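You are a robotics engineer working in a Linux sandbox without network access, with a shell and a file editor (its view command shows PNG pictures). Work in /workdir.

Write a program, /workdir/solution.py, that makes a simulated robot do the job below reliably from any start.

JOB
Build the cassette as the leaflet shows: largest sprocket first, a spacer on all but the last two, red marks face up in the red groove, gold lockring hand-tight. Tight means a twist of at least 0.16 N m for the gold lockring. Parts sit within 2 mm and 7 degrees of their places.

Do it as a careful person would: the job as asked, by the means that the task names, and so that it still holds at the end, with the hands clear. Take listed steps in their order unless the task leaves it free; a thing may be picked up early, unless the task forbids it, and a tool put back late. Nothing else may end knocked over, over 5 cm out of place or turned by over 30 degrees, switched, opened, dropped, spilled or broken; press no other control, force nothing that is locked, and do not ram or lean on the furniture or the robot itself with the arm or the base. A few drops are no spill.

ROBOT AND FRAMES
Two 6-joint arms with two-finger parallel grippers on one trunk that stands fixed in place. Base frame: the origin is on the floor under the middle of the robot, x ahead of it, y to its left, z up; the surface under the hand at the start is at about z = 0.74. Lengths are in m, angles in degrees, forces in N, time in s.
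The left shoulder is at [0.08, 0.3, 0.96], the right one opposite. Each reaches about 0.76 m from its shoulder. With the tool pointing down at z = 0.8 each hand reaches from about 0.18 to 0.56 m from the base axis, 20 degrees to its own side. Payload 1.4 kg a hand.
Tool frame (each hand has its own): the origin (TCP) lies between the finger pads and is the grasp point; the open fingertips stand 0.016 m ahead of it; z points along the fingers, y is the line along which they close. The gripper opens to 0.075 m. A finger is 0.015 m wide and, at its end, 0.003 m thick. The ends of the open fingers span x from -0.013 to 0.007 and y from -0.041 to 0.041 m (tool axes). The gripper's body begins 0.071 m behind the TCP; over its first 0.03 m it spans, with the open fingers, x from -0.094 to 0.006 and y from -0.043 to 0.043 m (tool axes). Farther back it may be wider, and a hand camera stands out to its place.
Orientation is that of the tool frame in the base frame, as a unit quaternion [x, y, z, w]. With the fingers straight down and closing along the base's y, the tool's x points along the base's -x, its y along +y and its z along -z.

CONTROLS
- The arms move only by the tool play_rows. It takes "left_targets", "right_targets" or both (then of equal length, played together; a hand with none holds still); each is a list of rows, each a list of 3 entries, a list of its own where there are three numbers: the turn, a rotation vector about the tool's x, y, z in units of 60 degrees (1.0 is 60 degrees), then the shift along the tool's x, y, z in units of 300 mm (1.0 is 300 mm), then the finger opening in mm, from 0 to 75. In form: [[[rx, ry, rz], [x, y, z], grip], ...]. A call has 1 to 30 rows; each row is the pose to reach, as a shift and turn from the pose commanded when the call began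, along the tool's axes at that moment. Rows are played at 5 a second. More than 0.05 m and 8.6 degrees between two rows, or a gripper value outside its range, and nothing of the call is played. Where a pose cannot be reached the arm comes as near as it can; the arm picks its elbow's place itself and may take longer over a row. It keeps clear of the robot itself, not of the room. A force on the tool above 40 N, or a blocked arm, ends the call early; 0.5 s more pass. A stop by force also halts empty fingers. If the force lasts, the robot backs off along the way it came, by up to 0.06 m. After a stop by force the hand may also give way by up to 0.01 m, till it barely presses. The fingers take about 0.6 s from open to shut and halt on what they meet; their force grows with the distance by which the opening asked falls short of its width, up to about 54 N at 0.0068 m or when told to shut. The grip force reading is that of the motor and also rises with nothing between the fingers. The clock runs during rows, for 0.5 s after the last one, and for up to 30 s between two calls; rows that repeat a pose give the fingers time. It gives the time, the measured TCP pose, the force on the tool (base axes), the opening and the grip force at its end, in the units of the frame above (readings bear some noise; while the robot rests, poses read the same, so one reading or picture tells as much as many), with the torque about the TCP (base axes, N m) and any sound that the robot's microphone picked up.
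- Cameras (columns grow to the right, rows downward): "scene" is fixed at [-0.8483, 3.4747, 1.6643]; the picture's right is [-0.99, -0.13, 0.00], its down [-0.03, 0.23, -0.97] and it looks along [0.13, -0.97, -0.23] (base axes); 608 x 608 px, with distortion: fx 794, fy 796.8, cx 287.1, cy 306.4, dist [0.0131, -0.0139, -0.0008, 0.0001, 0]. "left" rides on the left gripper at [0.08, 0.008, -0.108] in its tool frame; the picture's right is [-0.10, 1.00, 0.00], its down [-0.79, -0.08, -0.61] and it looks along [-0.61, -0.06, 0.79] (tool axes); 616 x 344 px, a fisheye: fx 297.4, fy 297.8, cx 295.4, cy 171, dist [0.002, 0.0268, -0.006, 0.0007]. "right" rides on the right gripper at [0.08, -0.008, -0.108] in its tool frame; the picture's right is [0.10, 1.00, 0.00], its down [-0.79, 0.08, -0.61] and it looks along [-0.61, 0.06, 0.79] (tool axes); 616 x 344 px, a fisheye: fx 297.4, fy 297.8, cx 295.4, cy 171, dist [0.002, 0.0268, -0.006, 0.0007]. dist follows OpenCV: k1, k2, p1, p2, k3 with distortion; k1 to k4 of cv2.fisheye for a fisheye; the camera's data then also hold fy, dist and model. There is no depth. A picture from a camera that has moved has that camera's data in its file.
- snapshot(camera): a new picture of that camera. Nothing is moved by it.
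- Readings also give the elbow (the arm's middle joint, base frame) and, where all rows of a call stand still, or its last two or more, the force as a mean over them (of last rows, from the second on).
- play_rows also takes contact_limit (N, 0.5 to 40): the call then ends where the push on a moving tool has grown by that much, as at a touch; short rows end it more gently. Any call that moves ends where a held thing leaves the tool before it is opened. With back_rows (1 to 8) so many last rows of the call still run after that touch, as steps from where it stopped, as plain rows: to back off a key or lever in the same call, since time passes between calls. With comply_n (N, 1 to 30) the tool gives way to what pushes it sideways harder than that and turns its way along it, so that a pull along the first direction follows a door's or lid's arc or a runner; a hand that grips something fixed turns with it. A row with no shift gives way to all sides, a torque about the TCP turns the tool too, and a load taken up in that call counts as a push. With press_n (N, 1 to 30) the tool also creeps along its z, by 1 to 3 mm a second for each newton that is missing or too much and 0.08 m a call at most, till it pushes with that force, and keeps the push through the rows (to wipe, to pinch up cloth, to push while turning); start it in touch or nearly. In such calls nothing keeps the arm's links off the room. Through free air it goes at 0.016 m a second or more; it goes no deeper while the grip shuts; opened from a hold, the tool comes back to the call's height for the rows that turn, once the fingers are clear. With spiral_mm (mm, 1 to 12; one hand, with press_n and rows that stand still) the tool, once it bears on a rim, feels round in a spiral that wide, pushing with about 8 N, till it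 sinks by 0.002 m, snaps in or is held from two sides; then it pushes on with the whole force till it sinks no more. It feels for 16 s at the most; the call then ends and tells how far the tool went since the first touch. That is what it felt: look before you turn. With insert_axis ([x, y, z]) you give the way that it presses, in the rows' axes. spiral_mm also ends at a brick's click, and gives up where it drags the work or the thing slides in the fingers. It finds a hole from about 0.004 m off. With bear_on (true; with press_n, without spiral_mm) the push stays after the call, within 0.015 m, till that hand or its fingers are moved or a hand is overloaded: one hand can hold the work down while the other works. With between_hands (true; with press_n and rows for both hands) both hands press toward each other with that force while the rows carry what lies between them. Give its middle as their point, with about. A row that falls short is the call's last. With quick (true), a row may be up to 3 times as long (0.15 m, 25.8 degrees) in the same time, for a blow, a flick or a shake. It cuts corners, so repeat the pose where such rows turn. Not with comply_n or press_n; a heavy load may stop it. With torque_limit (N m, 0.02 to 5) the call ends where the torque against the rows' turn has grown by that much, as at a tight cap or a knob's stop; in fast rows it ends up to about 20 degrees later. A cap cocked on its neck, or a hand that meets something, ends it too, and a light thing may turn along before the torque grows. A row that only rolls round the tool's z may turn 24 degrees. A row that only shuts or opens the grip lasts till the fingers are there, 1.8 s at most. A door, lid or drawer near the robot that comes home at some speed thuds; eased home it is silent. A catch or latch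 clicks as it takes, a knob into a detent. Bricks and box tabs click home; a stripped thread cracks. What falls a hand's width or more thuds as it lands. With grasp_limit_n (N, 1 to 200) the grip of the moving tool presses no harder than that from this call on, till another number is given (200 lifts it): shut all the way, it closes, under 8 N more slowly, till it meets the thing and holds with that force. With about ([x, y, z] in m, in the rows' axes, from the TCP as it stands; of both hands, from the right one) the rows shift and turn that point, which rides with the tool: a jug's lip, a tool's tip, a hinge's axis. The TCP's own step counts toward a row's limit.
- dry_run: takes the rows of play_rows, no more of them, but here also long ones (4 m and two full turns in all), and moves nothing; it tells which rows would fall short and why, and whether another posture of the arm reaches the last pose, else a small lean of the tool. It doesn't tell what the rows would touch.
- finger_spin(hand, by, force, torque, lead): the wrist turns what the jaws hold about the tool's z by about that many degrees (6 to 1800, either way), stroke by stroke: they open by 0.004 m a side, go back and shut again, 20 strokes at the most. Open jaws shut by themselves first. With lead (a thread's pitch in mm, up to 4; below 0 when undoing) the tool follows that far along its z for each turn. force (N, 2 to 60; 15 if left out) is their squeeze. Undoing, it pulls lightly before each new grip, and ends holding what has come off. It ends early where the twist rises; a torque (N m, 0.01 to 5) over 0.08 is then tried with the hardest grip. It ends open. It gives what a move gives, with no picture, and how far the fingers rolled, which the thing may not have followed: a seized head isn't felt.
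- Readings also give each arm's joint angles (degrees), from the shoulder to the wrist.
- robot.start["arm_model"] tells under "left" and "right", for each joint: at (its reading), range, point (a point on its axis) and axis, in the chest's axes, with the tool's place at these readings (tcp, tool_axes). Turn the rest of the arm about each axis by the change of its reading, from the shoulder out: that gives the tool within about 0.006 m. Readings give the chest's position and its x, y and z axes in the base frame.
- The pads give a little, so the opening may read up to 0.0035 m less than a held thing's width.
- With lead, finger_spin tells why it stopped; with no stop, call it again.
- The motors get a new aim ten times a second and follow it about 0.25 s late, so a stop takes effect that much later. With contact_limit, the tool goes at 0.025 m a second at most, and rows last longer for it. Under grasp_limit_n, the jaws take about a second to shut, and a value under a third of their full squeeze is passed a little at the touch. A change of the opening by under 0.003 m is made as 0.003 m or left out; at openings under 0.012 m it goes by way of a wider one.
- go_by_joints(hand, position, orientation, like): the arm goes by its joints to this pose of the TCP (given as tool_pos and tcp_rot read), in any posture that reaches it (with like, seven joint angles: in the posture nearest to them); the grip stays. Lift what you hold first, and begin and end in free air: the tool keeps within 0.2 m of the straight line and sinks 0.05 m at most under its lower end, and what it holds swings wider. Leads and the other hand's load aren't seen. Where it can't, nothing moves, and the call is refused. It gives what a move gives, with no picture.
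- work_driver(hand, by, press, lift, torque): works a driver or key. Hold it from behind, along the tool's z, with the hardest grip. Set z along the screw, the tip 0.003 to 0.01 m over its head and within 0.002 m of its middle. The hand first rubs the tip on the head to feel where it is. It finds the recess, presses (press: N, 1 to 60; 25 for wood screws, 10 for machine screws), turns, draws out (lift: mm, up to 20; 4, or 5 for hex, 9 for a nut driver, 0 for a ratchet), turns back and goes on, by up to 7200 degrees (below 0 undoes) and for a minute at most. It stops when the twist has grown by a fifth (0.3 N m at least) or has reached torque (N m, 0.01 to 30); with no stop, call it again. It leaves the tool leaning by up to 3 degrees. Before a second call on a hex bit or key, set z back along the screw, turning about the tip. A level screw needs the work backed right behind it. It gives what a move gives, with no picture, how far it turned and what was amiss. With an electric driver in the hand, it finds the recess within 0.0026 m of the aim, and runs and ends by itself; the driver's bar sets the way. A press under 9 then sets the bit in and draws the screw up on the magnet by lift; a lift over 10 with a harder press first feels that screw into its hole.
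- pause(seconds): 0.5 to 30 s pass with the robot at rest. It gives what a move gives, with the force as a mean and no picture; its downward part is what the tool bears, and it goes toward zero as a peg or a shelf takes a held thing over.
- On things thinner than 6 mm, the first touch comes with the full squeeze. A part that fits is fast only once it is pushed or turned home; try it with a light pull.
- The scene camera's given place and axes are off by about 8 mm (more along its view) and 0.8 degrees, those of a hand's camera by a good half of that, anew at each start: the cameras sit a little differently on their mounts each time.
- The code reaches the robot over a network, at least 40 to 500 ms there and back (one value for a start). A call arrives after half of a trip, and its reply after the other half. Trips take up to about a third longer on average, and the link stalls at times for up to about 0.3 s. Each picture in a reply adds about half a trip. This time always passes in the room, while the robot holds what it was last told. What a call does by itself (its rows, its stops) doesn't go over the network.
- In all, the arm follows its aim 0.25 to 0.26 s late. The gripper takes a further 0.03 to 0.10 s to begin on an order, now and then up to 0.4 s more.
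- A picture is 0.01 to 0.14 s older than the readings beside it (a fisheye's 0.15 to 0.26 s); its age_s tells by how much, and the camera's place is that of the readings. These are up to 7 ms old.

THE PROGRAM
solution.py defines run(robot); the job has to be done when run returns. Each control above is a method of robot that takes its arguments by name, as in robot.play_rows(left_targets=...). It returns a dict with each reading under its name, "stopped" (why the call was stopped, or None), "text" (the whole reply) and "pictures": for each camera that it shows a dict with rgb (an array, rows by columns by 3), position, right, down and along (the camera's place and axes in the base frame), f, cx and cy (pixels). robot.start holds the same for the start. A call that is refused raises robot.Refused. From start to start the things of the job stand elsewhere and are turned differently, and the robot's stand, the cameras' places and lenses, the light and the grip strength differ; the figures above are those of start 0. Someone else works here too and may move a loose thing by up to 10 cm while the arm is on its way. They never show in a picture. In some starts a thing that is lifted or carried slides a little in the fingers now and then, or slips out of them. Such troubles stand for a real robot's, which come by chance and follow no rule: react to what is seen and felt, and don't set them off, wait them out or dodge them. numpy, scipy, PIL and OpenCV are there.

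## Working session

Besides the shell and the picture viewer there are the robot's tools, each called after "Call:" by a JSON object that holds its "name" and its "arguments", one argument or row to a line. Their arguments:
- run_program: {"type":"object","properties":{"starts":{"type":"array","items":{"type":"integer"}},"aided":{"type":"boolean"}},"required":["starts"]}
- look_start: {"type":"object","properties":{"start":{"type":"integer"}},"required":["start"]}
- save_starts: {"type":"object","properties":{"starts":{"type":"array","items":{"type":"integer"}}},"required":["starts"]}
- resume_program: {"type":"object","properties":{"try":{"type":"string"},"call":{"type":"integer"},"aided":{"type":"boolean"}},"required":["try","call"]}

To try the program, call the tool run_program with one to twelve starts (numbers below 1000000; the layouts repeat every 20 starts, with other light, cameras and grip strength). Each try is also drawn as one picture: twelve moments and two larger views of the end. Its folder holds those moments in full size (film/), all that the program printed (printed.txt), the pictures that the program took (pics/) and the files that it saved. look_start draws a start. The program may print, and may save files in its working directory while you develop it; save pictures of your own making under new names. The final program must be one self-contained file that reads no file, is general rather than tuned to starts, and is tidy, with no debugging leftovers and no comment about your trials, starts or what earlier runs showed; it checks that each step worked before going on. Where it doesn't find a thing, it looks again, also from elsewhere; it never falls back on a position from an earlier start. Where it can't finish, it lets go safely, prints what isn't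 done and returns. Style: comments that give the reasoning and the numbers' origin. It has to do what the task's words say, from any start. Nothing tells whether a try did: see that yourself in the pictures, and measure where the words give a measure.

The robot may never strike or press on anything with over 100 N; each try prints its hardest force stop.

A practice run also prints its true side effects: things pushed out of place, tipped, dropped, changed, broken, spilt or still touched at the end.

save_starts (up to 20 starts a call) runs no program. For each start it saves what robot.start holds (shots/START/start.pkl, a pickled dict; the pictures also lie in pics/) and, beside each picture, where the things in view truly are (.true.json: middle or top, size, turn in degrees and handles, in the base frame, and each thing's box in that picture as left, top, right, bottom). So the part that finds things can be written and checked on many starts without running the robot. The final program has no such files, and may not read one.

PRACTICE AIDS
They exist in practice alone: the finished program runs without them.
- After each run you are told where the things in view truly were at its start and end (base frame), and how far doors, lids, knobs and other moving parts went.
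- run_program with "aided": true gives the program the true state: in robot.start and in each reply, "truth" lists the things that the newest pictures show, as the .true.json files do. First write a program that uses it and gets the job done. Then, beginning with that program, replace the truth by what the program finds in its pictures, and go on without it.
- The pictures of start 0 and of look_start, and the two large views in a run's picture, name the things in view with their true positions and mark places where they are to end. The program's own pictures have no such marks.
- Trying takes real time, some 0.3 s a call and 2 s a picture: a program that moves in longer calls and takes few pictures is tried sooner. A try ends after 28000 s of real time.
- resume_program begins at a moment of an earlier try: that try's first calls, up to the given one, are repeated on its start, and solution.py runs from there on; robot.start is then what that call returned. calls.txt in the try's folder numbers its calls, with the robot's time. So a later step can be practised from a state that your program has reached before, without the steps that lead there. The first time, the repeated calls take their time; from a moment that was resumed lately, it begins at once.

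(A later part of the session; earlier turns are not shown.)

```bash
cd /workdir && sed -n 520,1000p dev/final.py
```

```text
    pixels = picture.project(points)
    along = unit(picture.project(points + 0.1 * outline[:, 3:6] @ where[:3, :3].T) - pixels + 1e-9)
    out = picture.project(points + 0.1 * outline[:, 6:9] @ where[:3, :3].T) - pixels
    normals = along[:, ::-1] * (1, -1)
    return pixels, normals * np.where((normals * out).sum(1) < 0, -1, 1)[:, None]


def edge_strengths(picture, pixels, normals, shades, span):
    """Offsets along the normals, and how sharply the colour changes at each."""
    offsets = np.arange(-span - 0.75, span + 0.76, 0.25)
    lines = pixels[:, None] + offsets[:, None] * normals[:, None]
    sideways = 0.8 * normals[:, None, ::-1] * (1, -1)
    colours = sum(picture.sample(lines + k * sideways) for k in (-1, 0, 1)) / 3
    change = colours[:, 6:] - colours[:, :-6]
    strength = norm(change, axis=2)
    return offsets[3:-3], np.where(shades[:, None] * change.sum(2) <= 0, strength, 0)


def slid(picture, outline, where, span):
    """The pose shifted across the line of sight, by up to `span` pixels, to where most edges agree."""
    pixels, normals = outline_in(picture, outline, where)
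    seen = picture.inside(pixels)
    offsets, strength = edge_strengths(picture, pixels[seen], normals[seen], outline[seen, 9], 1.5 * span + 1)
    # One strong edge must not outvote many faint ones.
    votes = cv2.GaussianBlur(strength ** 2 / (strength ** 2 + 25 ** 2), (9, 1), 2.5)
    votes -= cv2.blur(votes, (25, 1))
    steps = np.arange(-span, span + 0.1, 0.5)
    shifts = np.stack(np.meshgrid(steps, steps), -1).reshape(-1, 2)
    columns = np.round((shifts @ normals[seen].T - offsets[0]) * 4).astype(int)
    scores = votes[np.arange(seen.sum()), columns].mean(1) * (1 - 0.15 * (norm(shifts, axis=1) / span) ** 2)
    return onto_pixel(picture, where, outline[seen, :3].mean(0), shift=shifts[scores.argmax()]), scores.max()


def onto_pixel(picture, where, point, pixel=None, shift=0):
    """The pose shifted across the line of sight so that one of its points shows at that pixel."""
    point, eye = placed(where, point), picture.camera[:3, 3]
    pixel = picture.project(point) + shift if pixel is None else pixel
    return moved(where, eye + picture.rays(pixel) * norm(point - eye) - point)


class Edges:
    """The edges that a picture shows within `span` pixels of an outline."""

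    def __init__(self, picture, outline, where, span):
        pixels, normals = outline_in(picture, outline, where)
        seen = picture.inside(pixels)
        self.picture, self.points, self.normals = picture, outline[seen, :3], normals[seen]
        self.pixels, self.trust = pixels[seen], np.zeros(seen.sum())
        if not seen.any():
            return
        offsets, strength = edge_strengths(picture, self.pixels, self.normals, outline[seen, 9], span + 0.25)
        before, here, after = strength[:, :-2], strength[:, 1:-1], strength[:, 2:]
        peaks = np.where((here >= before) & (here > after), here, 0)
        pick = np.arange(len(peaks)), (np.sqrt(peaks) * np.exp(-(offsets[1:-1] / span) ** 2)).argmax(1)
        bend = np.minimum(before[pick] - 2 * here[pick] + after[pick], -1e-6)
        found = offsets[1:-1][pick[1]] + 0.25 * np.clip(0.5 * (before[pick] - after[pick]) / bend, -1, 1)
        self.pixels = self.pixels + found[:, None] * self.normals
        # Steps of under 10 grey levels are the picture's grain.
        self.trust = np.clip((peaks[pick] - 10) / 25, 0, 1)

    def misses(self, where):
        return ((self.picture.project(placed(where, self.points)) - self.pixels) * self.normals).sum(1)


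def fit(views, guess, spread, start=None, spans=(3, 2, 1.5, 1.5)):
    """Pose at which outlines lie on the edges of pictures, and the share of them that does.

    `views` lists (picture, outline). `spread` tells how far the guess may be off:
    mm along and degrees about its own axes. The search begins at `start`."""
    spread = np.asarray(spread, float)
    change = np.zeros(6) if start is None else difference(inverse(guess) @ start, np.eye(4))
    for span in spans:
        edges = [Edges(picture, outline, guess @ pose(change[:3], change[3:]), span) for picture, outline in views]
        trust = np.concatenate([found.trust for found in edges])
        if len(trust) < 8:
            return guess, 0.0

        def misses(values):
            return np.concatenate([found.misses(guess @ pose(values[:3], values[3:])) for found in edges])

        miss = misses(change)
        slopes = np.stack([misses(change + 0.01 * step) - miss for step in np.eye(6)], 1) / 0.01
        for _ in range(3):
            weights = trust / (1 + (miss / (0.4 * span)) ** 2) ** 2 / 0.5 ** 2      # an edge is good to half a pixel
            system = slopes.T @ (weights[:, None] * slopes) + np.diag(spread ** -2)
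            change = change - np.linalg.solve(system, slopes.T @ (weights * miss) + change / spread ** 2)
            miss = misses(change)
    return guess @ pose(change[:3], change[3:]), np.mean((trust > 0) & (abs(miss) < 0.7))


def find(picture, outline, guess, spread, reach_pixels=12, spans=(3, 2, 1.5, 1.5)):
    """Like `fit`, for a thing that may show some pixels away from where it is expected."""
    if picture.inside(picture.project(placed(guess, outline[:, :3]))).sum() < 8:
        return guess, 0.0
    return fit([(picture, outline)], guess, spread, slid(picture, outline, guess, reach_pixels)[0], spans)


def matched(picture, outline, where, span):
    """Score (0 to 1) and pose of the best shift across the line of sight, by up to `span` pixels.
    Unlike `slid` it copes with teeth that are more than a few pixels off."""
    pixels, normals = outline_in(picture, outline, where)
    seen = picture.inside(pixels, -span)
    if seen.sum() < 0.3 * len(outline):
        return 0.0, where
    spots = pixels[seen].round().astype(int)
    corner, size = spots.min(0), np.ptp(spots, axis=0) + 1
    angles = 2 * np.arctan2(normals[seen, 1], normals[seen, 0])
    pattern = np.zeros((size[1], size[0], 2), np.float32)
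    np.add.at(pattern, tuple((spots - corner).T[::-1]), np.c_[np.cos(angles), np.sin(angles)] / len(outline))
    window = cv2.warpAffine(picture.edge_directions()[..., 1:], np.c_[np.eye(2), span - corner], tuple((size + 2 * span).tolist()))
    _, score, _, place = cv2.minMaxLoc(cv2.matchTemplate(window, pattern, cv2.TM_CCORR))
    return score, onto_pixel(picture, where, outline[:, :3].mean(0), shift=np.subtract(place, span))


def hunt(picture, outline, guesses, span, spread):
    """Score and pose of the best fit that begins at one of many guesses."""
    starts = sorted((matched(picture, outline, guess, span) for guess in guesses), key=lambda start: -start[0])
    poses = [fit([(picture, outline)], start, spread)[0] for _, start in starts[:4]]
    return max((matched(picture, outline, where, 0) for where in poses), key=lambda result: result[0])


def smooth_rings(picture, outline, floor, low, high):
    """Likely poses of a ring that lies flat on the floor, between two corners of it, the likeliest first."""
    guesses = [floor @ pose((x, y, 0)) for x in range(low[0], high[0], 18) for y in range(low[1], high[1], 18)]
    return [where for _, where in sorted((matched(picture, outline, guess, 13) for guess in guesses), key=lambda result: -result[0])]


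def jagged_rings(picture, radius, floor, low, high):
    """Likely poses of a ring of teeth that lies or leans on the floor, between two corners of it, the likeliest first.

    The picture is cast into a block of 3 mm cells. For each tilt, the sum of that block's
    shifted copies scores all places at once; a wider ring has to be free of teeth."""
    step, pad = 3, int(radius / 3) + 5
    sizes = np.subtract(high, low) // step
    cells = np.moveaxis(np.mgrid[-pad:sizes[0] + pad, -pad:sizes[1] + pad, -4:2 * pad], 0, -1) * step + np.r_[low, 0]
    pixels = picture.project(placed(floor, cells.reshape(len(cells), -1, 3)))
    # The clutter round the floor is left out.
    behind = placed(inverse(floor), picture.on_level(pixels, floor[2, 3]))[..., :2]
    seen = picture.inside(pixels) & ((behind > np.subtract(low, 25)) & (behind < np.add(high, 25))).all(-1)
    block = np.moveaxis((picture.sample(pixels, picture.jaggedness()) * seen).reshape(cells.shape[:3]), 2, 0).copy()
    sights = unit(placed(inverse(floor), picture.camera[:3, 3]) - cells[pad:-pad, pad:-pad, 4])
    found = []
    for tilt in range(0, 78, 7):
        for bearing in np.linspace(0, 360, int(52 * np.sin(np.radians(tilt))) + 1, endpoint=False):
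            # It rests on the floor itself, or on a peg.
            for rise in np.array([1, PEG_HEIGHT]) + radius * np.sin(np.radians(tilt)):
                where, score = pose(rise * UP, tilt * level(bearing)), 0
                for weight, ring in ((1, radius), (-0.5, radius + 10)):
                    for x, y, z in (placed(where, ring * level(np.arange(0, 360, 15))) / step).round().astype(int) + (pad, pad, 4):
                        score = score + weight * block[z, x:x + sizes[0], y:y + sizes[1]]
                score *= sights @ where[:3, 2] > 0.45       # seen edge on, a ring fits any line
                place = np.unravel_index(score.argmax(), sizes)
                found.append((score.max(), floor @ moved(where, np.r_[low + step * np.array(place), 0])))
    return [where for _, where in sorted(found, key=lambda entry: -entry[0])]


# ---------------------------------------------------------------------------
# Outlines of the fingers and the parts, measured in close-up pictures
# ---------------------------------------------------------------------------

# The outer ridge of a shut finger on the camera's side, from its tip backward (tool axes).
RIDGE = np.array([[6.4, 1.76, 12.3], [6.9, 6.25, -14.0], [7.0, 19.1, -45.0]])


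def finger_outline(opening):
    parts = []
    for side in (1, -1):
        tip, bend, root = (RIDGE + (0, opening / 2, 0)) * (1, side, 1)
        parts += [stroke(tip, bend, 12, (0, side, 0), -1), stroke(bend, root, 20, (0, side, 0), -1),
                  stroke(tip + (0, -0.4 * side, 0.7), tip + (0, -1.2 * side, 0.7), 2, (0, 0, 1), -1)]
    return np.vstack(parts)


def arc(radius, first, last, count, hole=False, shade=0, height=0):
    angles = first + (np.arange(count) + 0.5) / count * (last - first)
    spokes = level(angles)
    return edge(radius * spokes + height * UP, level(angles + 90), -spokes if hole else spokes, shade)


def bore_outline():
    """Nine tabs and the notches between them; the wide tab with the red mark points along -x."""
    parts = [arc(TAB_RADIUS, 169, 191, 3, True, 1)]
    for middle in range(-160, 161, 40):
        first, last = max(middle - 10.5, -165.5), min(middle + 10.5, 165.5)
        parts.append(arc(NOTCH_RADIUS, first + 3, last - 3, 3, True, 1))
        if middle < 160:
            parts.append(arc(TAB_RADIUS, last + 3, last + 16, 3, True, 1))
        for angle, way in ((first, 90), (last, -90)):
            parts.append(stroke(TAB_RADIUS * level(angle), NOTCH_RADIUS * level(angle), 1, level(angle + way), 1))
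    return np.vstack(parts)


def pitch_radius(teeth):
    return 12.7 / 2 / np.sin(np.pi / teeth)          # half-inch chain


def teeth_outline(teeth):
    """Tip, flanks and root of every tooth."""
    shares, heights = [0, 0.08, 0.24, 0.36, 0.5, 0.64, 0.76, 0.92], [2.5, 2.4, -0.7, -3.0, -3.9, -3.0, -0.7, 2.4]
    angles = 180 + (np.arange(teeth)[:, None] + shares).ravel() * 360 / teeth
    points = (pitch_radius(teeth) + np.tile(heights, teeth))[:, None] * level(angles)
    tangents = np.roll(points, -1, 0) - np.roll(points, 1, 0)
    return edge(points, tangents, np.cross(tangents, UP), 0)[::2]


def hidden(picture, points, tool, opening):
    """Which points a hand hides from the camera, going by a box round each finger and one round its body."""
    shares = np.r_[0, 0.02, 0.05, 0.09, 0.14, np.arange(0.2, 0.8, 0.05)][:, None, None]
    x, y, z = np.moveaxis(placed(inverse(tool), points + shares * (picture.camera[:3, 3] - points)), -1, 0)
    back, out = TIP_Z - z, abs(y) - opening / 2
    thickness = np.interp(back, (0, 30, 60), (3, 6.5, 19))
    finger = (back > -2) & (x > -10 - 0.7 * back) & (out > -2) & (out < thickness + 2)
    body = (z < -66) & (x > -98) & (abs(y) < 46)
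    return ((x < 9) & (finger | body)).any(0)


# ---------------------------------------------------------------------------
# Keeping clear
# ---------------------------------------------------------------------------

# Spheres (x, y, z, radius) that cover the hand and one finger, in tool axes; from
# the given sizes and from pictures that one hand took of the other.
HAND = np.array([[-20, 20, -75, 28], [-20, -20, -75, 28], [-70, 20, -78, 30], [-70, -20, -78, 30],
                 [-44, 0, -115, 36], [-44, 0, -160, 38], [15, 0, -118, 13], [50, 0, -118, 12], [88, 0, -118, 21]], float)
FINGER = np.array([[3, 2, 11, 5], [-3, 3, -2, 10], [-10, 5, -20, 17], [-20, 8, -44, 25], [-58, 6, -54, 20], [-77, 11, -56, 17]], float)
# Spheres on the arm: the two joints between which each lies, how far along, radius.
LIMBS = [(1, 2, 0.5, 45), (1, 2, 1.0, 60), (2, 3, 0.25, 60), (2, 3, 0.5, 52), (2, 3, 0.75, 45), (2, 3, 1.0, 48), (3, 4, 0.6, 38)]
# An arm's spheres are listed as: load, fingertips, the fingers' roots, and the bulky ones of hand and limbs.
BULKY = len(HAND) + len(LIMBS) + 1
BLUNT = BULKY + 2 * (len(FINGER) - 2)
# A box between two corners in its own frame, widened on all four sides by a radius: so a drum is a box too.
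Box = namedtuple("Box", "where low high radius", defaults=(0,))
TRUNK = Box(pose(), (-200, -210, 0), (130, 210, 1100))
# The robot halts its arms when their bulky parts are within about 27 mm of each other by these spheres.
BERTH, MARGIN = 30, 20


def hand_spheres(opening):
    fingers = [sphere * (1, side, 1, 1) + (0, side * opening / 2, 0, 0) for sphere in FINGER for side in (1, -1)]
    return np.vstack([fingers, HAND])


def spheres(arm, joints, load=None, opening=None):
    """Middles and radii of the spheres that cover an arm and its load, for a stack of postures."""
    points, axes, tool = arm.hinges(joints + arm.offset)
    hand = hand_spheres(max(arm.grip, arm.opening) if opening is None else opening)
    hand = hand if load is None else np.vstack([load, hand])
    middles = [hand[:, :3] @ np.swapaxes(tool[..., :3, :3], -1, -2) + tool[..., None, :3, 3]]
    middles += [points[..., [a], :] * (1 - share) + points[..., [b], :] * share for a, b, share, _ in LIMBS]
    middles.append(points[..., [4], :] + 22 * axes[..., [4], :])          # the wrist's outer motor
    return np.concatenate(middles, -2), np.r_[hand[:, 3], [limb[3] for limb in LIMBS], 56]


def apart(own, others, berth=0, bulky=BULKY):
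    """For each posture in `own`, its least distance from all those in `others`; between bulky spheres, less the berth."""
    middles = others[0].reshape(-1, 1, len(others[1]), 3)
    gaps = norm(own[0][..., None, :, None, :] - middles, axis=-1) - own[1][:, None] - others[1]
    gaps[..., -bulky:, -bulky:] -= berth
    return gaps.min((-1, -2, -3))


class Room:
    """The boxes that the hands stay out of."""

    def __init__(self, arms):
        self.arms = arms
        self.boxes = dict(trunk=TRUNK)
        self.load = {side: None for side in arms}
        self.fence = None               # a box inside which carried parts stay, so that they can't fall far
        self.random = np.random.default_rng(0)

    def from_boxes(self, own, lands=False):
        """For each posture in `own`, its distance from each box. Fingertips that are to land may
        touch the board and brush other things, and they stop 5 mm short of their aim."""
        middles, radii = own
        distances = []
        for name, box in self.boxes.items():
            local = placed(inverse(box.where), middles + 5 * lands * UP)
            x, y, z = np.moveaxis(np.maximum(0, np.maximum(np.subtract(box.low, local), local - box.high)), -1, 0)
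            gaps = np.hypot(np.maximum(0, np.hypot(x, y) - box.radius), z) - radii
            if lands:
                gaps[..., :-BLUNT] += 99 if name == "board" else 3
            if name == "trunk":                   # the arm's root stands on it
                gaps = gaps[..., :-len(LIMBS) - 1]
            distances.append(gaps.min(-1))
        return np.stack(distances, -1)

    def gaps(self, arm, joints, others=None):
        """Least distances of the arm from the boxes and from the other arm (or the spheres `others`),
        and that of its load from the fence, for each posture."""
        load = self.load[arm.side]
        own = spheres(arm, joints, load)
        if others is None:
            other = next(other for other in self.arms.values() if other is not arm)
            others = spheres(other, other.joints, self.load[other.side])
        least = self.from_boxes(own).min(-1)
        inside = np.full_like(least, 999)
        if load is not None:
            where, low, high, _ = self.fence
            middle = placed(inverse(where), arm.true(joints)[..., :3, :] @ np.r_[load[:, :3].mean(0), 1])
            inside = np.minimum(middle - low, high - middle).min(-1)
        return np.stack([least, apart(own, others, BERTH - MARGIN), inside], -1)

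    def route(self, arm, goal, margins):
        """Postures that lead to the goal through free air; None if none are found."""
        start = arm.joints
        at_start, at_goal = self.gaps(arm, np.array([start, goal]))

        def free(a, b):
            way = np.linspace(a, b, int(abs(b - a).max() / 2.5) + 3)
            # Near its ends the way may be as tight as the ends themselves are.
            need = np.minimum(at_start - 2 + 0.7 * abs(way - start).max(1, keepdims=True),
                              at_goal - 2 + 0.7 * abs(way - goal).max(1, keepdims=True))
            return (self.gaps(arm, way) >= np.minimum(need, margins)).all()

        if free(start, goal):
            return [goal]
        # Ways grow from both ends by random waypoints, which stray farther as the search goes on.
        trees = [[start]], [[goal]]
        for attempt in range(500):
            tree = trees[attempt % 2]
            near = tree[self.random.integers(len(tree))][-1]
            near = near + self.random.uniform(0, 1) ** 2 * ((goal, start)[attempt % 2] - near)
            via = np.clip(near + self.random.normal(size=6) * min(4 + attempt / 10, 25), arm.low + 4, arm.high - 4)
            if (self.gaps(arm, via) < margins).any():
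                continue
            nearest = [sorted(tree, key=lambda way: norm(way[-1] - via) + 20 * len(way))[:3] for tree in trees]
            ways = [next((way + [via] for way in options if free(way[-1], via)), None) for options in nearest]
            if all(ways):
                path, rest = [start], ways[0][1:] + ways[1][-2::-1]
                while rest:
                    skipped = next((k for k in range(len(rest) - 1, 0, -1) if free(path[-1], rest[k])), 0)
                    path, rest = path + [rest[skipped]], rest[skipped + 1:]
                return path[1:]
            for tree, way in zip(trees, ways):
                tree += [way] if way else []
        return None

    def travel(self, arm, goal, margin=MARGIN, speed=ROW_MM):
        for _ in range(3):
            # Wide margins are tried first: from the boxes, from the other arm, inside the fence.
            choices = (margin, 30, 0), (margin, MARGIN, 0), (margin, MARGIN, -40), (10, 8, -300)
            path = next(filter(None, (self.route(arm, goal, margins) for margins in choices)), None)
            if path is None:
                raise Trouble(f"the {arm.side} arm finds no free way")
            if arm.follow(path, speed, rest=3):
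                return
            if arm.stopped:
                break
        raise Trouble(f"the {arm.side} hand was stopped on its way: {arm.stopped or 'the other arm is too near'}")


def hand_pose(place, heading, dip, roll):
    """Tool pointing along a heading and dipping below the level. At roll 0 the
    camera hangs below it; at roll 90 the camera is on its left."""
    ahead = level(heading) * np.cos(np.radians(dip)) - UP * np.sin(np.radians(dip))
    left = level(heading + 90)
    return frame(place, ahead, np.cross(left, ahead) * np.cos(np.radians(roll)) + left * np.sin(np.radians(roll)))


def reach(arm, goal, margin=4):
    """The posture, elbow up, that puts the tool at the goal; None if there is none."""
    bearing = azimuth(goal[:3, 3] - 150 * goal[:3, 2] - arm.points[0])
    ahead, left = level(bearing), level(bearing + 90)
    dip = np.degrees(np.arctan2(-goal[2, 2], goal[:3, 2] @ ahead))
    swing = np.degrees(np.arcsin(np.clip(goal[:3, 2] @ left, -1, 1)))
    # The right arm's joints read as the mirror image of the left arm's.
    seed = np.clip([-bearing * arm.outward, 40, 90, dip - 40, 90 + swing * arm.outward, 0], arm.low + 5, arm.high - 5)
    now = arm.tool(seed)
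    seed[5] = -arm.outward * np.degrees(np.arctan2(goal[:3, 0] @ now[:3, 1], goal[:3, 0] @ now[:3, 0]))
    return arm.solve(goal, np.clip(seed, arm.low + 5, arm.high - 5), margin)


def leaned(arm, tool, turn, most=30):
    """The pose turned about the fingertips, `turn` at a time, till the arm reaches it."""
    for count in range(most):
        result = moved(tool, turn=count * turn, about=placed(tool, (0, 0, TIP_Z)))
        if reach(arm, result, 2.5) is not None:
            return result
    raise Trouble(f"the {arm.side} hand can't reach {tool[:3, 3].round()}")


def watching_posture(room, arm, target, holding, busy, far=150, margin=MARGIN, side=UP):
    """A posture from which the arm's camera looks steeply down on the target, past the spheres
    `holding` of the other arm and clear of all those, `busy`, that it will pass through.
    Found by sampling round the best so far."""
    middles, radii = holding
    # The search begins with the camera on top of the hand, looking down.
    mean, spread = np.array([15, 52, 48, 40, 65, 108.0]), np.full(6, 15.0)
    for _ in range(14):
        joints = np.clip(mean + spread * room.random.normal(size=(250, 6)), arm.low + 3, arm.high - 3)
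        cameras = arm.true(joints) @ arm.mount
        sight = target - cameras[:, :3, 3]
        distance, ray = norm(sight, axis=1), unit(sight)
        right, down, along = np.einsum("ni,nij->jn", ray, cameras[:, :3, :3])
        sideways, downward = np.degrees(np.arctan2(right, along)), np.degrees(np.arcsin(down))
        # The line of sight ends short of the fingers that hold the part.
        line = target - ray[:, None] * np.array([45, 70, 95, 120, 150])[:, None]
        free = (norm(line[:, :, None] - middles, axis=3) - radii).min((1, 2))
        cost = (np.degrees(np.arccos(-ray @ side)) + abs(distance - far) / 6
                # The picture spans 55 degrees to a side and 32 up; the hand's own fingers fill its lower middle.
                + 3 * np.clip(abs(sideways) - 40, 0, None) + 3 * np.clip(-downward - 17, 0, None)
                + 3 * np.clip(downward + 19 - 0.9 * abs(sideways), 0, None)
                + 2 * np.clip(10 - free, 0, None) + 2 * np.clip((22, margin, 0) - room.gaps(arm, joints, busy), 0, None).sum(1))
        best = joints[np.argsort(cost)[:20]]
        mean, spread = best.mean(0), 1.25 * best.std(0) + 0.3
    return best[0]


# ---------------------------------------------------------------------------
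# The survey: where things are, and how the arms' readings err
# ---------------------------------------------------------------------------

# Degrees by which each joint may lie anywhere in its slack, from picture to picture.
SLACK = np.array([0.15, 0.08, 0.08, 0.15, 0.15, 0.2])


def clusters(sightings, radius, least):
    """Groups of sightings (picture, pixel, place) that agree on a place, largest first."""
    groups, left = [], list(sightings)
    while left:
        places = np.array([place for _, _, place in left])
        near = norm(places[:, None] - places, axis=2) < radius
        middle = np.median(places[near[near.sum(1).argmax()]], axis=0)
        gaps = norm(places - middle, axis=1)
        # One sighting to a picture: the nearest.
        group = {left[i][0]: left[i][1] for i in np.argsort(-gaps) if gaps[i] < radius}
        if len(group) < least:
            break
        groups.append(Landmark(middle, group))
        left = [entry for entry, gap in zip(left, gaps) if gap >= radius]
    return groups


class Landmark:
    def __init__(self, place, pixels, blur=0.5):
        self.place, self.pixels, self.blur = np.array(place, float), pixels, blur


def on_plane(pictures, find, height):
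    return [(picture, pixel, picture.on_level(pixel, height)) for picture in pictures for pixel in find(picture)]


def adjust(arms, pictures, landmarks, rises=()):
    """Bundle adjustment of the arms' errors and the landmarks' places.

    `rises` lists (landmark, landmark, height of the second above the first)."""
    # For each arm: the joints' offsets (the tool is given as off by 2 to 6 degrees),
    # their slack, the camera's tilt on its mount, and its focal length. For each
    # picture: what friction leaves of the slack, joint by joint.
    arm_spread = np.r_[2, [5] * 3, 3, 3, [0.02] * 3, [0.3] * 3, [0.5] * 3, 0.004]
    spread = np.r_[arm_spread, arm_spread, np.tile(SLACK, len(pictures)), [40] * 3 * len(landmarks)]
    values = np.zeros(len(spread))
    first_landmark = 32 + 6 * len(pictures)
    starts = np.array([landmark.place for landmark in landmarks])
    for tolerance in (40, 20, 10, 5, 3, 2, 2, 2):
        system, slope = np.diag(spread ** -2.0), values / spread ** 2
        places = starts + values[first_landmark:].reshape(-1, 3)
        for number, arm in enumerate(arms.values()):
            own = values[16 * number:16 * number + 16]
            arm.offset, arm.play, arm.focal = own[:6].copy(), own[6:12].copy(), 1 + own[15]
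            arm.mount = pose((0, 0, TIP_Z), own[12:15]) @ pose((0, 0, -TIP_Z)) @ arm.finger_mount
        for number, picture in enumerate(pictures):
            arm, slack = picture.arm, 32 + 6 * number + np.arange(6)
            picture.correct(values[slack])
            seen = [k for k, landmark in enumerate(landmarks) if picture in landmark.pixels]
            pivots, axes, tool = arm.hinges(picture.joints + arm.errors(picture.joints))
            pivots, axes = np.vstack([pivots, [placed(tool, (0, 0, TIP_Z))] * 3]), np.vstack([axes, tool[:3, :3].T])
            sides = arm.weight_side(picture.joints)
            for k in seen:
                pixel = picture.project(places[k])
                by_place = (picture.project(places[k] + 0.1 * np.eye(3)) - pixel).T / 0.1
                by_turn = -by_place @ np.radians(np.cross(axes, places[k] - pivots)).T
                rows = np.c_[by_turn[:, :6], by_turn[:, :6] * sides, by_turn[:, 6:], pixel - picture.centre,
                             by_turn[:, :6], by_place] / landmarks[k].blur
                miss = (pixel - landmarks[k].pixels[picture]) / landmarks[k].blur
                weight = 1 / (1 + (norm(miss) / tolerance) ** 2)
                used = np.r_[16 * list(arms).index(arm.side) + np.arange(16), slack, first_landmark + 3 * k + np.arange(3)]
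                system[np.ix_(used, used)] += weight * rows.T @ rows
                slope[used] += weight * rows.T @ miss
        for lower, upper, rise in rises:
```

```bash
cd /workdir && sed -n 1000,1500p dev/final.py
```

```text
        for lower, upper, rise in rises:
            pair = np.array([landmarks.index(lower), landmarks.index(upper)])
            used, row = first_landmark + 3 * pair + 2, np.array([-1, 1]) / 0.3
            system[np.ix_(used, used)] += np.outer(row, row)
            slope[used] += row * (row @ places[pair, 2] - rise / 0.3)
        values -= np.linalg.solve(system, slope)
    for landmark, place in zip(landmarks, places):
        landmark.place = place


def crossing_rays(pictures, spots, allowed):
    """Places at which the rays to the spots of at least three pictures meet."""
    owners = [picture for picture in pictures for _ in spots[picture]]
    pixels = [pixel for picture in pictures for pixel in spots[picture]]
    if len(pixels) < 3:
        return []
    eyes = np.array([picture.camera[:3, 3] for picture in owners])
    rays = np.array([picture.rays(pixel) for picture, pixel in zip(owners, pixels)])
    a, b = np.triu_indices(len(rays), 1)
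    across = np.cross(rays[a], rays[b])
    size = np.maximum((across ** 2).sum(1), 1e-9)
    depth = (np.cross(eyes[b] - eyes[a], rays[b]) * across).sum(1) / size
    places = eyes[a] + depth[:, None] * rays[a]
    good = (size > 0.01) & (depth > 50) & (abs(((eyes[b] - eyes[a]) * across).sum(1)) < 2 * np.sqrt(size))
    places = places[good & allowed(places)]
    gaps = norm(np.cross(places[:, None] - eyes, rays), axis=2)
    found = []
    while len(places):
        best = np.clip(1 - (gaps / 2.0) ** 2, 0, 1).sum(1).argmax()
        agree = np.flatnonzero(gaps[best] < 2.0)
        if len({owners[i] for i in agree}) < 3:
            break
        flattening = np.eye(3) - rays[agree, :, None] * rays[agree, None, :]
        found.append(np.linalg.solve(flattening.sum(0), np.einsum("nij,nj->i", flattening, eyes[agree])))
        gaps[:, agree] = 99
        gaps[norm(places - places[best], axis=1) < 15] = 99
    return found


def triangles(picture):
    """Red spots on blue: the triangle on the hub's stand."""
    return [pixel for pixel, around in picture.red_spots() if around[2] > 1.3 * around[0] + 5]


def white_discs(pictures, height, radius, tolerance):
    return on_plane(pictures, lambda picture: picture.round_patches(
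        picture.rgb.min(2), range(60, 230, 20), height, radius, tolerance), height)


def gold_rings(pictures, height, tolerance):
    return on_plane(pictures, lambda picture: picture.round_patches(
        picture.goldness(), (0.4, 0.5, 0.6), height, LOCKRING_RADIUS + 0.5, tolerance, 0.08), height)


def largest(name, sightings, radius):
    groups = clusters(sightings, radius, 2)
    if not groups:
        raise Trouble(f"the {name} wasn't seen")
    return groups[0]


class Board:
    """The loose board that carries the hub, the pegs and the racks.

    `hub` has its origin on the axis at the top of the freehub body, z up, and x
    pointing away from the red groove. All other places are kept in that frame."""

    def __init__(self, arms, pictures):
        # The gold ring and the stand's red triangle are one of a kind, so they can be
        # told from picture to picture while the cameras are still centimetres off.
        guess = TABLE_Z + 28
        ring = largest("lockring", gold_rings(pictures, guess, 0.35), 70)
        triangle = largest("hub stand", on_plane(pictures, triangles, guess), 70)
        ring.blur = 1.5                           # its outline takes in its side
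        adjust(arms, pictures, [ring, triangle], [(triangle, ring, 0)])
        for _ in range(2):
            pegs = clusters(white_discs(pictures, triangle.place[2] - TRIANGLE_ABOVE_PEGS, PEG_RADIUS, 0.17), 18, 3)
            for peg in pegs:
                peg.blur = 0.3
            rises = [(peg, triangle, TRIANGLE_ABOVE_PEGS) for peg in pegs]
            adjust(arms, pictures, [ring, triangle] + pegs, rises)
            rise = HUB_ABOVE_PEGS - TRIANGLE_ABOVE_PEGS
            cap = largest("hub", [entry for entry in white_discs(pictures, triangle.place[2] + rise, CAP_RADIUS, 0.25)
                                  if 25 < norm((entry[2] - triangle.place)[:2]) < 55], 10)
            adjust(arms, pictures, [ring, triangle, cap] + pegs, rises + [(triangle, cap, rise)])
        misses = [norm(picture.project(peg.place) - pixel) for peg in pegs for picture, pixel in peg.pixels.items()]
        if len(pegs) != SPACERS + 1 or np.percentile(misses, 90) > 2:
            raise Trouble("the pictures don't agree on the pegs")
        self.hub = frame(cap.place, UP, cap.place - triangle.place)
        local = inverse(self.hub)
        self.triangle, self.lockring = placed(local, triangle.place), placed(local, ring.place)
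        # The spacers are black; the peg with the lightest ring round it holds the smallest sprocket.
        pegs.sort(key=lambda peg: np.median([
            np.median(picture.sample(picture.project(peg.place + 20 * level(np.arange(0, 360, 15)))[None]))
            for picture in peg.pixels]))
        self.pegs = [placed(local, peg.place) for peg in pegs]
        self.marks = self.racked_marks(pictures)
        self.groove_seen = False

    def racked_marks(self, pictures):
        """The red mark of each racked sprocket. They stand on one floor, so a mark's height tells the size."""
        def over_board(places):
            local = placed(inverse(self.hub), places)
            return ((local[:, 2] > -HUB_ABOVE_PEGS + 20) & (local[:, 2] < -50) & (local[:, 0] < 100)
                    & (abs(local[:, 1]) > 150) & (norm(local[:, :2], axis=1) < 400))

        spots = {picture: [pixel for pixel, _ in picture.red_spots()] for picture in pictures}
        marks = sorted((placed(inverse(self.hub), mark) for mark in crossing_rays(pictures, spots, over_board)),
                       key=lambda place: -place[2])
        floors = [mark[2] - MARK_RADIUS - pitch_radius(teeth) for teeth, mark in zip(RACKED, marks)]
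        if len(marks) != len(RACKED) or np.ptp(floors) > 9:
            raise Trouble("not all sprockets were seen in their racks")
        return dict(zip(RACKED, marks))

    def rack_pose(self, mark):
        """A racked sprocket stands with its mark on top and its marked face toward the robot."""
        return frame(mark - MARK_RADIUS * UP, -self.hub[:3, 0], -UP)

    def refind(self, pictures):
        """Find the moved board by the pattern of its pegs and its triangle; tells whether it was found."""
        height, pattern = self.hub[2, 3] - HUB_ABOVE_PEGS, np.array(self.pegs + [self.triangle])
        # An empty peg is white out to the rim of its foot.
        sightings = (white_discs(pictures, height, PEG_RADIUS, 0.17) + white_discs(pictures, height - 5, FOOT_RADIUS, 0.12)
                     + on_plane(pictures, triangles, height + TRIANGLE_ABOVE_PEGS))
        seen = np.array([place[:2] for _, _, place in sightings]).reshape(-1, 2)
        if len(seen) < 12:
            return False
        options = []
        for turn in range(-45, 46):
            origins = seen[:, None] - placed(pose(turn=turn * UP), pattern)[:, :2]
            gaps = norm(origins.reshape(-1, 1, 1, 2) - origins, axis=3)
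            best = np.clip(1 - (gaps.min(2) / 9) ** 2, 0, 1).sum(1)
            options.append((best.max(), turn, origins[gaps[best.argmax()] < 9], (gaps[best.argmax()] < 9).any(0).sum()))
        score, turn, origins, matched = max(options, key=lambda option: option[0])
        hub = pose(np.r_[origins.mean(0), self.hub[2, 3]], turn * UP)
        # The pegs stand in rows of three, so four of them also fit with the board one peg off.
        if matched < 6:
            return False
        self.hub = hub
        return True

    def see_hub(self, picture):
        """The hub's pose as a picture from above shows it, from its cap and the white pegs; None if it isn't there."""
        discs = np.vstack([circle(PEG_RADIUS, 0, 24, 1, middle=peg) for peg in self.pegs])
        hub, support = find(picture, discs, self.hub, (4, 4, 1.5, 0.7, 0.7, 1.5), 12, (5, 3, 2, 1.5))
        cap, cap_support = find(picture, circle(CAP_RADIUS, 0, 32, 1), hub, (3, 3, 4, 0.01, 0.01, 0.01), 10)
        hub = onto_pixel(picture, hub, (0, 0, 0), picture.project(cap[:3, 3]))
        # The stack and the hands hide many of the pegs.
        if support < 0.25 or cap_support < 0.7:
            return None
        if not self.groove_seen:
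            # One of the flange's 16 light spoke holes is in line with the groove; they
            # give its direction far better than the triangle does.
            angles = np.arange(0, 360, 1.5)
            shades = picture.sample(picture.project(placed(hub, 25.67 * level(angles) - 40.6 * UP))[None])[0].sum(1)
            turn = pose(turn=np.degrees(np.angle(shades @ np.exp(16j * np.radians(angles)))) / 16 * UP)
            hub, self.hub, self.groove_seen = hub @ turn, self.hub @ turn, True
            for place in [*self.pegs, *self.marks.values(), self.lockring, self.triangle]:
                place[:] = placed(inverse(turn), place)
        return hub


def find_mount(arm, opened, shut):
    """Where the camera truly sits on the hand, from the dark fingers against a light background.

    The shut fingers give the direction to their tips, the open ones the distance."""
    views = [(opened, finger_outline(OPEN)), (shut, finger_outline(0))]
    opened.camera = shut.camera = arm.given_mount
    tips = pose((0, 0, TIP_Z))
    aligned, _ = slid(*views[1], np.eye(4), 35)
    sight = unit(placed(aligned, RIDGE[0]) - arm.given_mount[:3, 3])
    starts = [moved(aligned, sight * depth) for depth in np.arange(-30, 31.0)]
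    start = max(starts, key=lambda where: Edges(*views[0], where, 2.5).trust.sum())
    views = [(picture, outline - np.r_[tips[:3, 3], np.zeros(7)]) for picture, outline in views]
    where, support = fit(views, tips, (6, 4, 6, 0.4, 0.4, 0.4), start @ tips, (8, 6, 4, 3, 2, 1.5))
    if support > 0.7:
        arm.finger_mount = tips @ inverse(where) @ arm.given_mount
    return support > 0.7


# ---------------------------------------------------------------------------
# The parts, and the ways to hold them
# ---------------------------------------------------------------------------

# A hand can't reach the top of the hub pointing straight down, and with less
# dip than this its camera would touch the board at the pegs.
DIP = 45


class Part:
    """A part's frame has its origin in the middle of its top face, z up, and x away from its red mark."""

    def __init__(self, name, radius, thickness, outline, teeth=0, rim_hold=None):
        self.name, self.radius, self.thickness, self.outline, self.teeth = name, radius, thickness, outline, teeth
        self.plain = teeth_outline(teeth) if teeth else outline      # what shows alike on both faces, at any turn
        self.under = self.plain                                      # the outline of its underside
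        self.flip = pose((0, 0, -min(thickness, FLANGE)), (180, 0, 0))
        self.rim_hold = rim_hold    # depth and height for `rim_grip`; None for parts that are held by their faces
        self.firm = 0               # the opening asked for a firm grip
        self.peg = None             # where it is kept, in the hub's frame, if not in a rack
        self.marked = True          # whether the mark's place in this frame has been seen
        self.arm = None             # the arm that holds it
        self.grip = None            # the tool's pose in the part's frame
        self.ready = False          # whether that grip serves at the hub
        self.lost_at = None         # where it last was in a hand
        self.mishaps = 0

    def spheres(self):
        middles = placed(inverse(self.grip), 0.7 * self.radius * level(np.arange(0, 360, 30)))
        return np.c_[middles, np.full(len(middles), 0.3 * self.radius + 1)]

    def in_hand(self):
        return self.arm.true() @ inverse(self.grip)


def sprocket(teeth):
    name, radius = f"{teeth}-tooth sprocket", pitch_radius(teeth) + TOOTH_TIP
    outline = np.vstack([bore_outline(), teeth_outline(teeth)])
    if teeth == SMALLEST:
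        return Part(name, radius, SMALLEST_THICKNESS, outline, teeth, (1, 5))
    return Part(name, radius, SPROCKET_THICKNESS, outline, teeth)


def spacer():
    outline = np.vstack([circle(SPACER_RADIUS, 0, 48, -1), circle(SPACER_BORE, 0, 48, -1, True)])
    part = Part("spacer", SPACER_RADIUS, SPACER_THICKNESS, outline, rim_hold=(1.5, 5))
    part.firm = 33                  # 5 mm short of its width between the pads: about 30 N
    return part


def lockring():
    outline = np.vstack([circle(LOCKRING_RADIUS, 0, 48), circle(LOCKRING_BORE, 0, 24, 1, True)])
    part, collar = Part("lockring", LOCKRING_RADIUS, LOCKRING_HEIGHT, outline, rim_hold=(2.5, 4.5)), LOCKRING_HEIGHT - FLANGE
    part.under = np.vstack([circle(LOCKRING_RADIUS, 0, 40), circle(LOCKRING_BORE, collar, 24, 1, True), circle(COLLAR_RADIUS, collar, 8)])
    return part


def rim_grip(heading, dip, depth, height=5):
    """The tool's pose in a part's frame for a grip across its rim, `depth` below its top face.

    The hand dips, so a corner of each pad is lowest; the rim is held `height` above it."""
    tool = hand_pose((0, 0, 0), heading, dip, 0)
    slope = np.tan(np.radians(dip))
    ahead = np.clip((slope - 1 / slope) / 2, -1.5, 7 / height)
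    contact = placed(tool, PAD_CORNER) + height * (UP + ahead * level(heading))
    return moved(tool, -contact - depth * UP)


def face_grip(part, roll):
    """The tool's pose for pinching a sprocket's faces on the side of its mark. The pads take
    its outer 18 mm, but stay outside the spacer on which it is to be laid."""
    tips = max(part.radius - 18, SPACER_RADIUS + 1)
    return frame((-tips - TIP_Z, 0, -part.thickness / 2), (1, 0, 0), np.array([0, roll, 0.0]))


# A way to take a part that lies free or is in the other hand.
#   steps, grip  tool poses in the part's frame: the first step is for a look, the last is the grip
#   face         the pose, in the part's frame, of the face that the look shows
#   width        what the fingers should meet; `opening` and `shut` are what they are told before and after
#   final        whether it leaves the bore and the underside free for the hub
#   lands        whether the fingertips come down on what the part lies on
Hold = namedtuple("Hold", "steps grip face opening width shut final lands")


def holds(part, lying=False):
    """All holds of a part: by its faces, across its rim, or with one finger in its bore."""
    shapes = []                     # grip, shifts of the steps before it, and the last five fields
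    if part.teeth:
        for roll in (1, -1):
            grip = face_grip(part, roll)
            tips = -placed(grip, (0, 0, TIP_Z))[0]
            out = tips - part.radius - 14
            # The camera is in the plane of the pads, so the hand has to stand beside the sprocket to see it.
            shifts = [(tips, 0, 100), (out, 0, 45), (out, 0, 0)]
            shapes.append((grip, shifts, 24, part.thickness, 0, not part.rim_hold, False))
    above, depth = [45 * UP, 20 * UP], min(part.thickness, FLANGE) / 2
    for dip in (25, 35, DIP, 55, 65, 78, 90):
        # Where the part lies on something, the pads can't reach below it.
        grip = rim_grip(0, dip, *(part.rim_hold if part.rim_hold and not lying else (depth, max(depth, 2))))
        if part.rim_hold:
            shapes.append((grip, above, 2 * part.radius + 14, 2 * part.radius, part.firm, dip == DIP, True))
        if part.name != "lockring":
            # The pad is flat and the bore is round, so the inner finger stays up to 2 mm short of its wall.
            inner = TAB_RADIUS - 2 if part.teeth else SPACER_BORE - 1
            wall = part.radius - inner
            for side in (1, -1):
                shapes.append((moved(grip, (0, side * (inner + wall / 2), 0)), above, wall + (19 if part.teeth else 14), wall, 0, False, True))
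    found = []
    for grip, shifts, *sizes, final, lands in shapes:
        for face in (np.eye(4), part.flip):
            # A pad that comes between two teeth of the smallest sprocket would slide into the gap.
            for heading in range(0, 360, 30 if part.teeth == SMALLEST else 15):
                steps = [face @ pose(turn=heading * UP) @ moved(grip, shift) for shift in shifts + [(0, 0, 0)]]
                upright = face is not part.flip or not lands or part.name == "spacer"
                found.append(Hold(steps, steps[-1], face, *sizes, final and upright, lands))
    return found


def with_mark(picture, part, face):
    """The pose of a sprocket's face, turned to suit its red mark; None if this face shows none."""
    eye = placed(inverse(face), picture.camera[:3, 3])
    for pixel, _ in picture.red_spots():
        ray = picture.rays(pixel) @ face[:3, :3]
        spot = eye - ray * eye[2] / ray[2]
        if abs(norm(spot) - (SMALLEST_MARK_RADIUS if part.teeth == SMALLEST else MARK_RADIUS)) < 3.5:
            # The mark is in line with a tooth, and the teeth give the direction more exactly.
            turn = azimuth(spot) - wrapped(azimuth(spot) - 180, 360 / part.teeth)
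            return face @ pose(turn=(turn + 180) * UP)
    return None


def by_bore(picture, part, face):
    """The pose of a sprocket's face, turned by whole teeth till the tabs of its bore fit best."""
    turns = [face @ pose(turn=tooth * 360 / part.teeth * UP) for tooth in range(part.teeth)]
    return max(turns, key=lambda turned: matched(picture, bore_outline(), turned, 1)[0])


def along_ring(picture, where, radius, image=None):
    """The lightness, or the values of another image, along a circle round a pose's z axis."""
    values = picture.sample(picture.project(placed(where, radius * level(np.arange(0, 360, 10))))[None], image)
    return values.reshape(36, -1).mean(1)


def lightness(picture, where, radius):
    return np.median(along_ring(picture, where, radius))


def golden(picture, where):
    return np.median(along_ring(picture, where, 15.5, picture.goldness())) > 0.3


# ---------------------------------------------------------------------------
# The bench: both arms, the board, and how far the work has come
# ---------------------------------------------------------------------------

# Tool place, heading, dip and roll of the left hand's survey pictures (the right one's are
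# mirrored). They cover the table in front of the robot and turn every joint widely.
VIEWS = [((300, 260, 910), 0, 72, 0), ((320, 170, 910), 20, 70, 0), ((330, 150, 900), 30, 70, 30),
         ((370, 160, 910), 20, 60, 30), ((380, 180, 940), 10, 40, 60), ((370, 120, 910), -30, 70, -30),
         ((320, 120, 930), -70, 50, -60), ((600, -30, 1010), -40, 50, -120), ((590, -40, 980), -30, 50, 90),
         ((430, 20, 970), 40, 30, -150)]


class Bench:
    def __init__(self, robot):
        self.arms = {side: Arm(robot, side) for side in ("left", "right")}
        self.room = Room(self.arms)
        self.board = self.leaflet = None
        self.racked = set(RACKED)       # the sprockets that still stand in their racks
        self.spacers = []               # the pegs that still have their spacers
        self.top = -BODY_LENGTH         # of the stack, from the top of the freehub body
        self.carried = None             # the part that is in a hand
        self.pulled = 0.0               # how far the board has been drawn toward the robot

    def other(self, arm):
        return self.arms["right" if arm.side == "left" else "left"]

    def nearer(self, place):
        """The arm on whose side of the board a place (in the hub's frame) lies."""
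        return self.arms["left" if place[1] > 0 else "right"]

    def floor(self):
        """The pose of the board's top, under the hub."""
        return self.board.hub @ pose((0, 0, -HUB_ABOVE_PEGS - PEG_HEIGHT))

    def go(self, arm, tool, margin=18, speed=ROW_MM):
        posture = reach(arm, tool, 2)
        if posture is None:
            raise Trouble(f"the {arm.side} hand can't reach {tool[:3, 3].round()}")
        other = self.other(arm)
        if self.room.load[other.side] is None and apart(spheres(arm, posture), spheres(other, other.joints), BERTH) < -8:
            self.park(other)            # it is idle, and in the way
        self.room.travel(arm, posture, margin, speed)

    def park(self, arm):
        tool = hand_pose((380, 380 * arm.outward, 1000), 0, 45, 0)
        if norm(difference(tool, arm.true())) > 30:
            self.go(arm, tool, 25)
            arm.synchronise()

    def carry(self, part, arm=None, grip=None, ready=False):
        """Note that the arm now holds the part; with no arm, that nothing does."""
        if part.arm is not None:
            part.lost_at = part.in_hand()[:3, 3]
        part.arm, part.grip, part.ready = arm, grip, ready
        self.carried = None if arm is None else part
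        self.room.load = {side: part.spheres() if holder is arm else None for side, holder in self.arms.items()}

    # --- finding the work

    def expect_anywhere(self):
        """While the board's place isn't known, the hands keep out of all the room that the work may take."""
        self.room.boxes = dict(trunk=TRUNK, racks=Box(pose(), (0, -900, 0), (1500, 900, 840)),
                               hub=Box(pose(), (430, -400, 0), (1500, 400, 920)),
                               leaflet=Box(pose((615, 0, 745), (0, LEAFLET_LEAN, 0)), (0, -230, -50), (300, 230, 310)))

    def views(self, arm, aside=0):
        side = arm.outward
        for place, heading, dip, roll in VIEWS:
            tool = hand_pose(np.add(place, (0, aside, 0)) * (1, side, 1), heading * side, dip, roll * side)
            posture = reach(arm, tool, 2)
            # An idle arm makes way, but one that holds a part stays where it is.
            if posture is not None and (self.carried is None or self.room.gaps(arm, posture)[1] > MARGIN):
                self.go(arm, tool, 30)
                yield arm.look()

    def survey(self):
        """Find the cameras on their mounts, then the board and the arms' errors."""
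        self.expect_anywhere()
        for arm in self.arms.values():
            arm.slide(moved(arm.true(), (-40, 0, 90)), speed=30)
            # The dark fingers are seen against the wall; another heading gives another piece of it.
            for heading in (0, 20, -20):
                arm.grip = OPEN
                self.go(arm, hand_pose((400, 380 * arm.outward, 1050), heading, 10, 0), 30)
                opened = arm.look()
                arm.set_grip(0)
                if find_mount(arm, opened, arm.look()):
                    break
        for aside in (0, 30, -25):
            pictures = []
            for arm in self.arms.values():
                arm.forget_errors()
                pictures += self.views(arm, aside)
                self.park(arm)
            try:
                self.board = Board(self.arms, pictures)
                break
            except Trouble as trouble:
                print(f"Looking again: {trouble}.")
        else:
            raise Trouble("the work wasn't found")
        self.spacers = self.board.pegs[:SPACERS]
        self.leaflet = self.board.hub @ pose(LEAFLET_FOOT, (0, LEAFLET_LEAN, 0))
        self.furnish()

    def refind_board(self, *arms):
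        """The board is loose. Look for it anew with these arms' cameras, from one place after another."""
        self.expect_anywhere()
        try:
            pictures = []
            for arm in arms:
                for picture in self.views(arm):
                    pictures.append(picture)
                    if self.board.refind(pictures):
                        return
                self.park(arm)
            raise Trouble("the board wasn't found again")
        finally:
            self.furnish()

    def furnish(self):
        """Tell the room where the work stands."""
        board = self.board
        hub, peg_z = board.hub, -HUB_ABOVE_PEGS

        def drum(top, radius, bottom=-900):
            return Box(hub, (*top[:2], bottom), top, radius)

        boxes = dict(trunk=TRUNK, board=drum((0, 0, peg_z - PEG_HEIGHT), 900), leaflet=Box(self.leaflet, (0, -180, -50), (200, 180, 310)),
                     plate=Box(hub, (-55, -65, -900), (55, 65, peg_z + 3)), hub=drum((0, 0, -BODY_LENGTH), 30), body=drum((0, 0, 0), 18))
        for number, place in enumerate(board.pegs + [board.lockring]):
            boxes["peg", number] = drum(place + 2 * UP, 27 if number == SPACERS else 21)
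        if self.top > -BODY_LENGTH:
            boxes["stack"] = drum((0, 0, min(self.top, -25)), pitch_radius(RACKED[0]) + TOOTH_TIP, -BODY_LENGTH)
        for teeth in self.racked:
            boxes[teeth] = Box(board.rack_pose(placed(hub, board.marks[teeth])), (0, 0, -5), (0, 0, 5), pitch_radius(teeth) + 5)
        for teeth, (x, y, _) in board.marks.items():
            boxes["rack", teeth] = Box(hub, (x - 7, y - 29, -900), (x + 7, y + 29, peg_z + 7))
        self.room.boxes, self.room.fence = boxes, Box(hub, (-160, -255, -900), (50, 255, 60))

    def scan(self, target, far, side=UP):
        """A picture of a place from about so far away, and from as near to that side as can be."""
        arm = self.nearer(placed(inverse(self.board.hub), target))
        other = self.other(arm)
        arm.grip = other.grip = 0
        self.park(other)
        others = spheres(other, other.joints)
        posture = watching_posture(self.room, arm, target, others, others, far, side=side)
        self.room.travel(arm, posture)
        return arm.look()

    # --- moving the board

    def shift_board(self, distance):
        """Slide the board along x, each hand holding the nearest rack on its side from above."""
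        board, starts, way = self.board, {}, np.array([np.sign(distance), 0, 0])
        for arm in self.arms.values():
            rack = min((mark for mark in board.marks.values() if self.nearer(mark) is arm), key=lambda mark: mark[0])
            tips = placed(self.floor(), (rack[0], rack[1], 7))
            tool = frame(tips + TIP_Z * UP, -UP, -arm.outward * board.hub[:3, 1])
            arm.grip = RACK_THICKNESS + 24
            self.go(arm, moved(tool, 95 * UP))
            arm.slide(arm.led(moved(tool, 20 * UP)), speed=12)
            arm.lower_to(tool, 2.5)
            arm.set_grip(0)
            if abs(arm.opening - RACK_THICKNESS) > 6:
                raise Trouble("the board's rack isn't in the fingers")
            starts[arm] = arm.true()

        def gone(arm):
```

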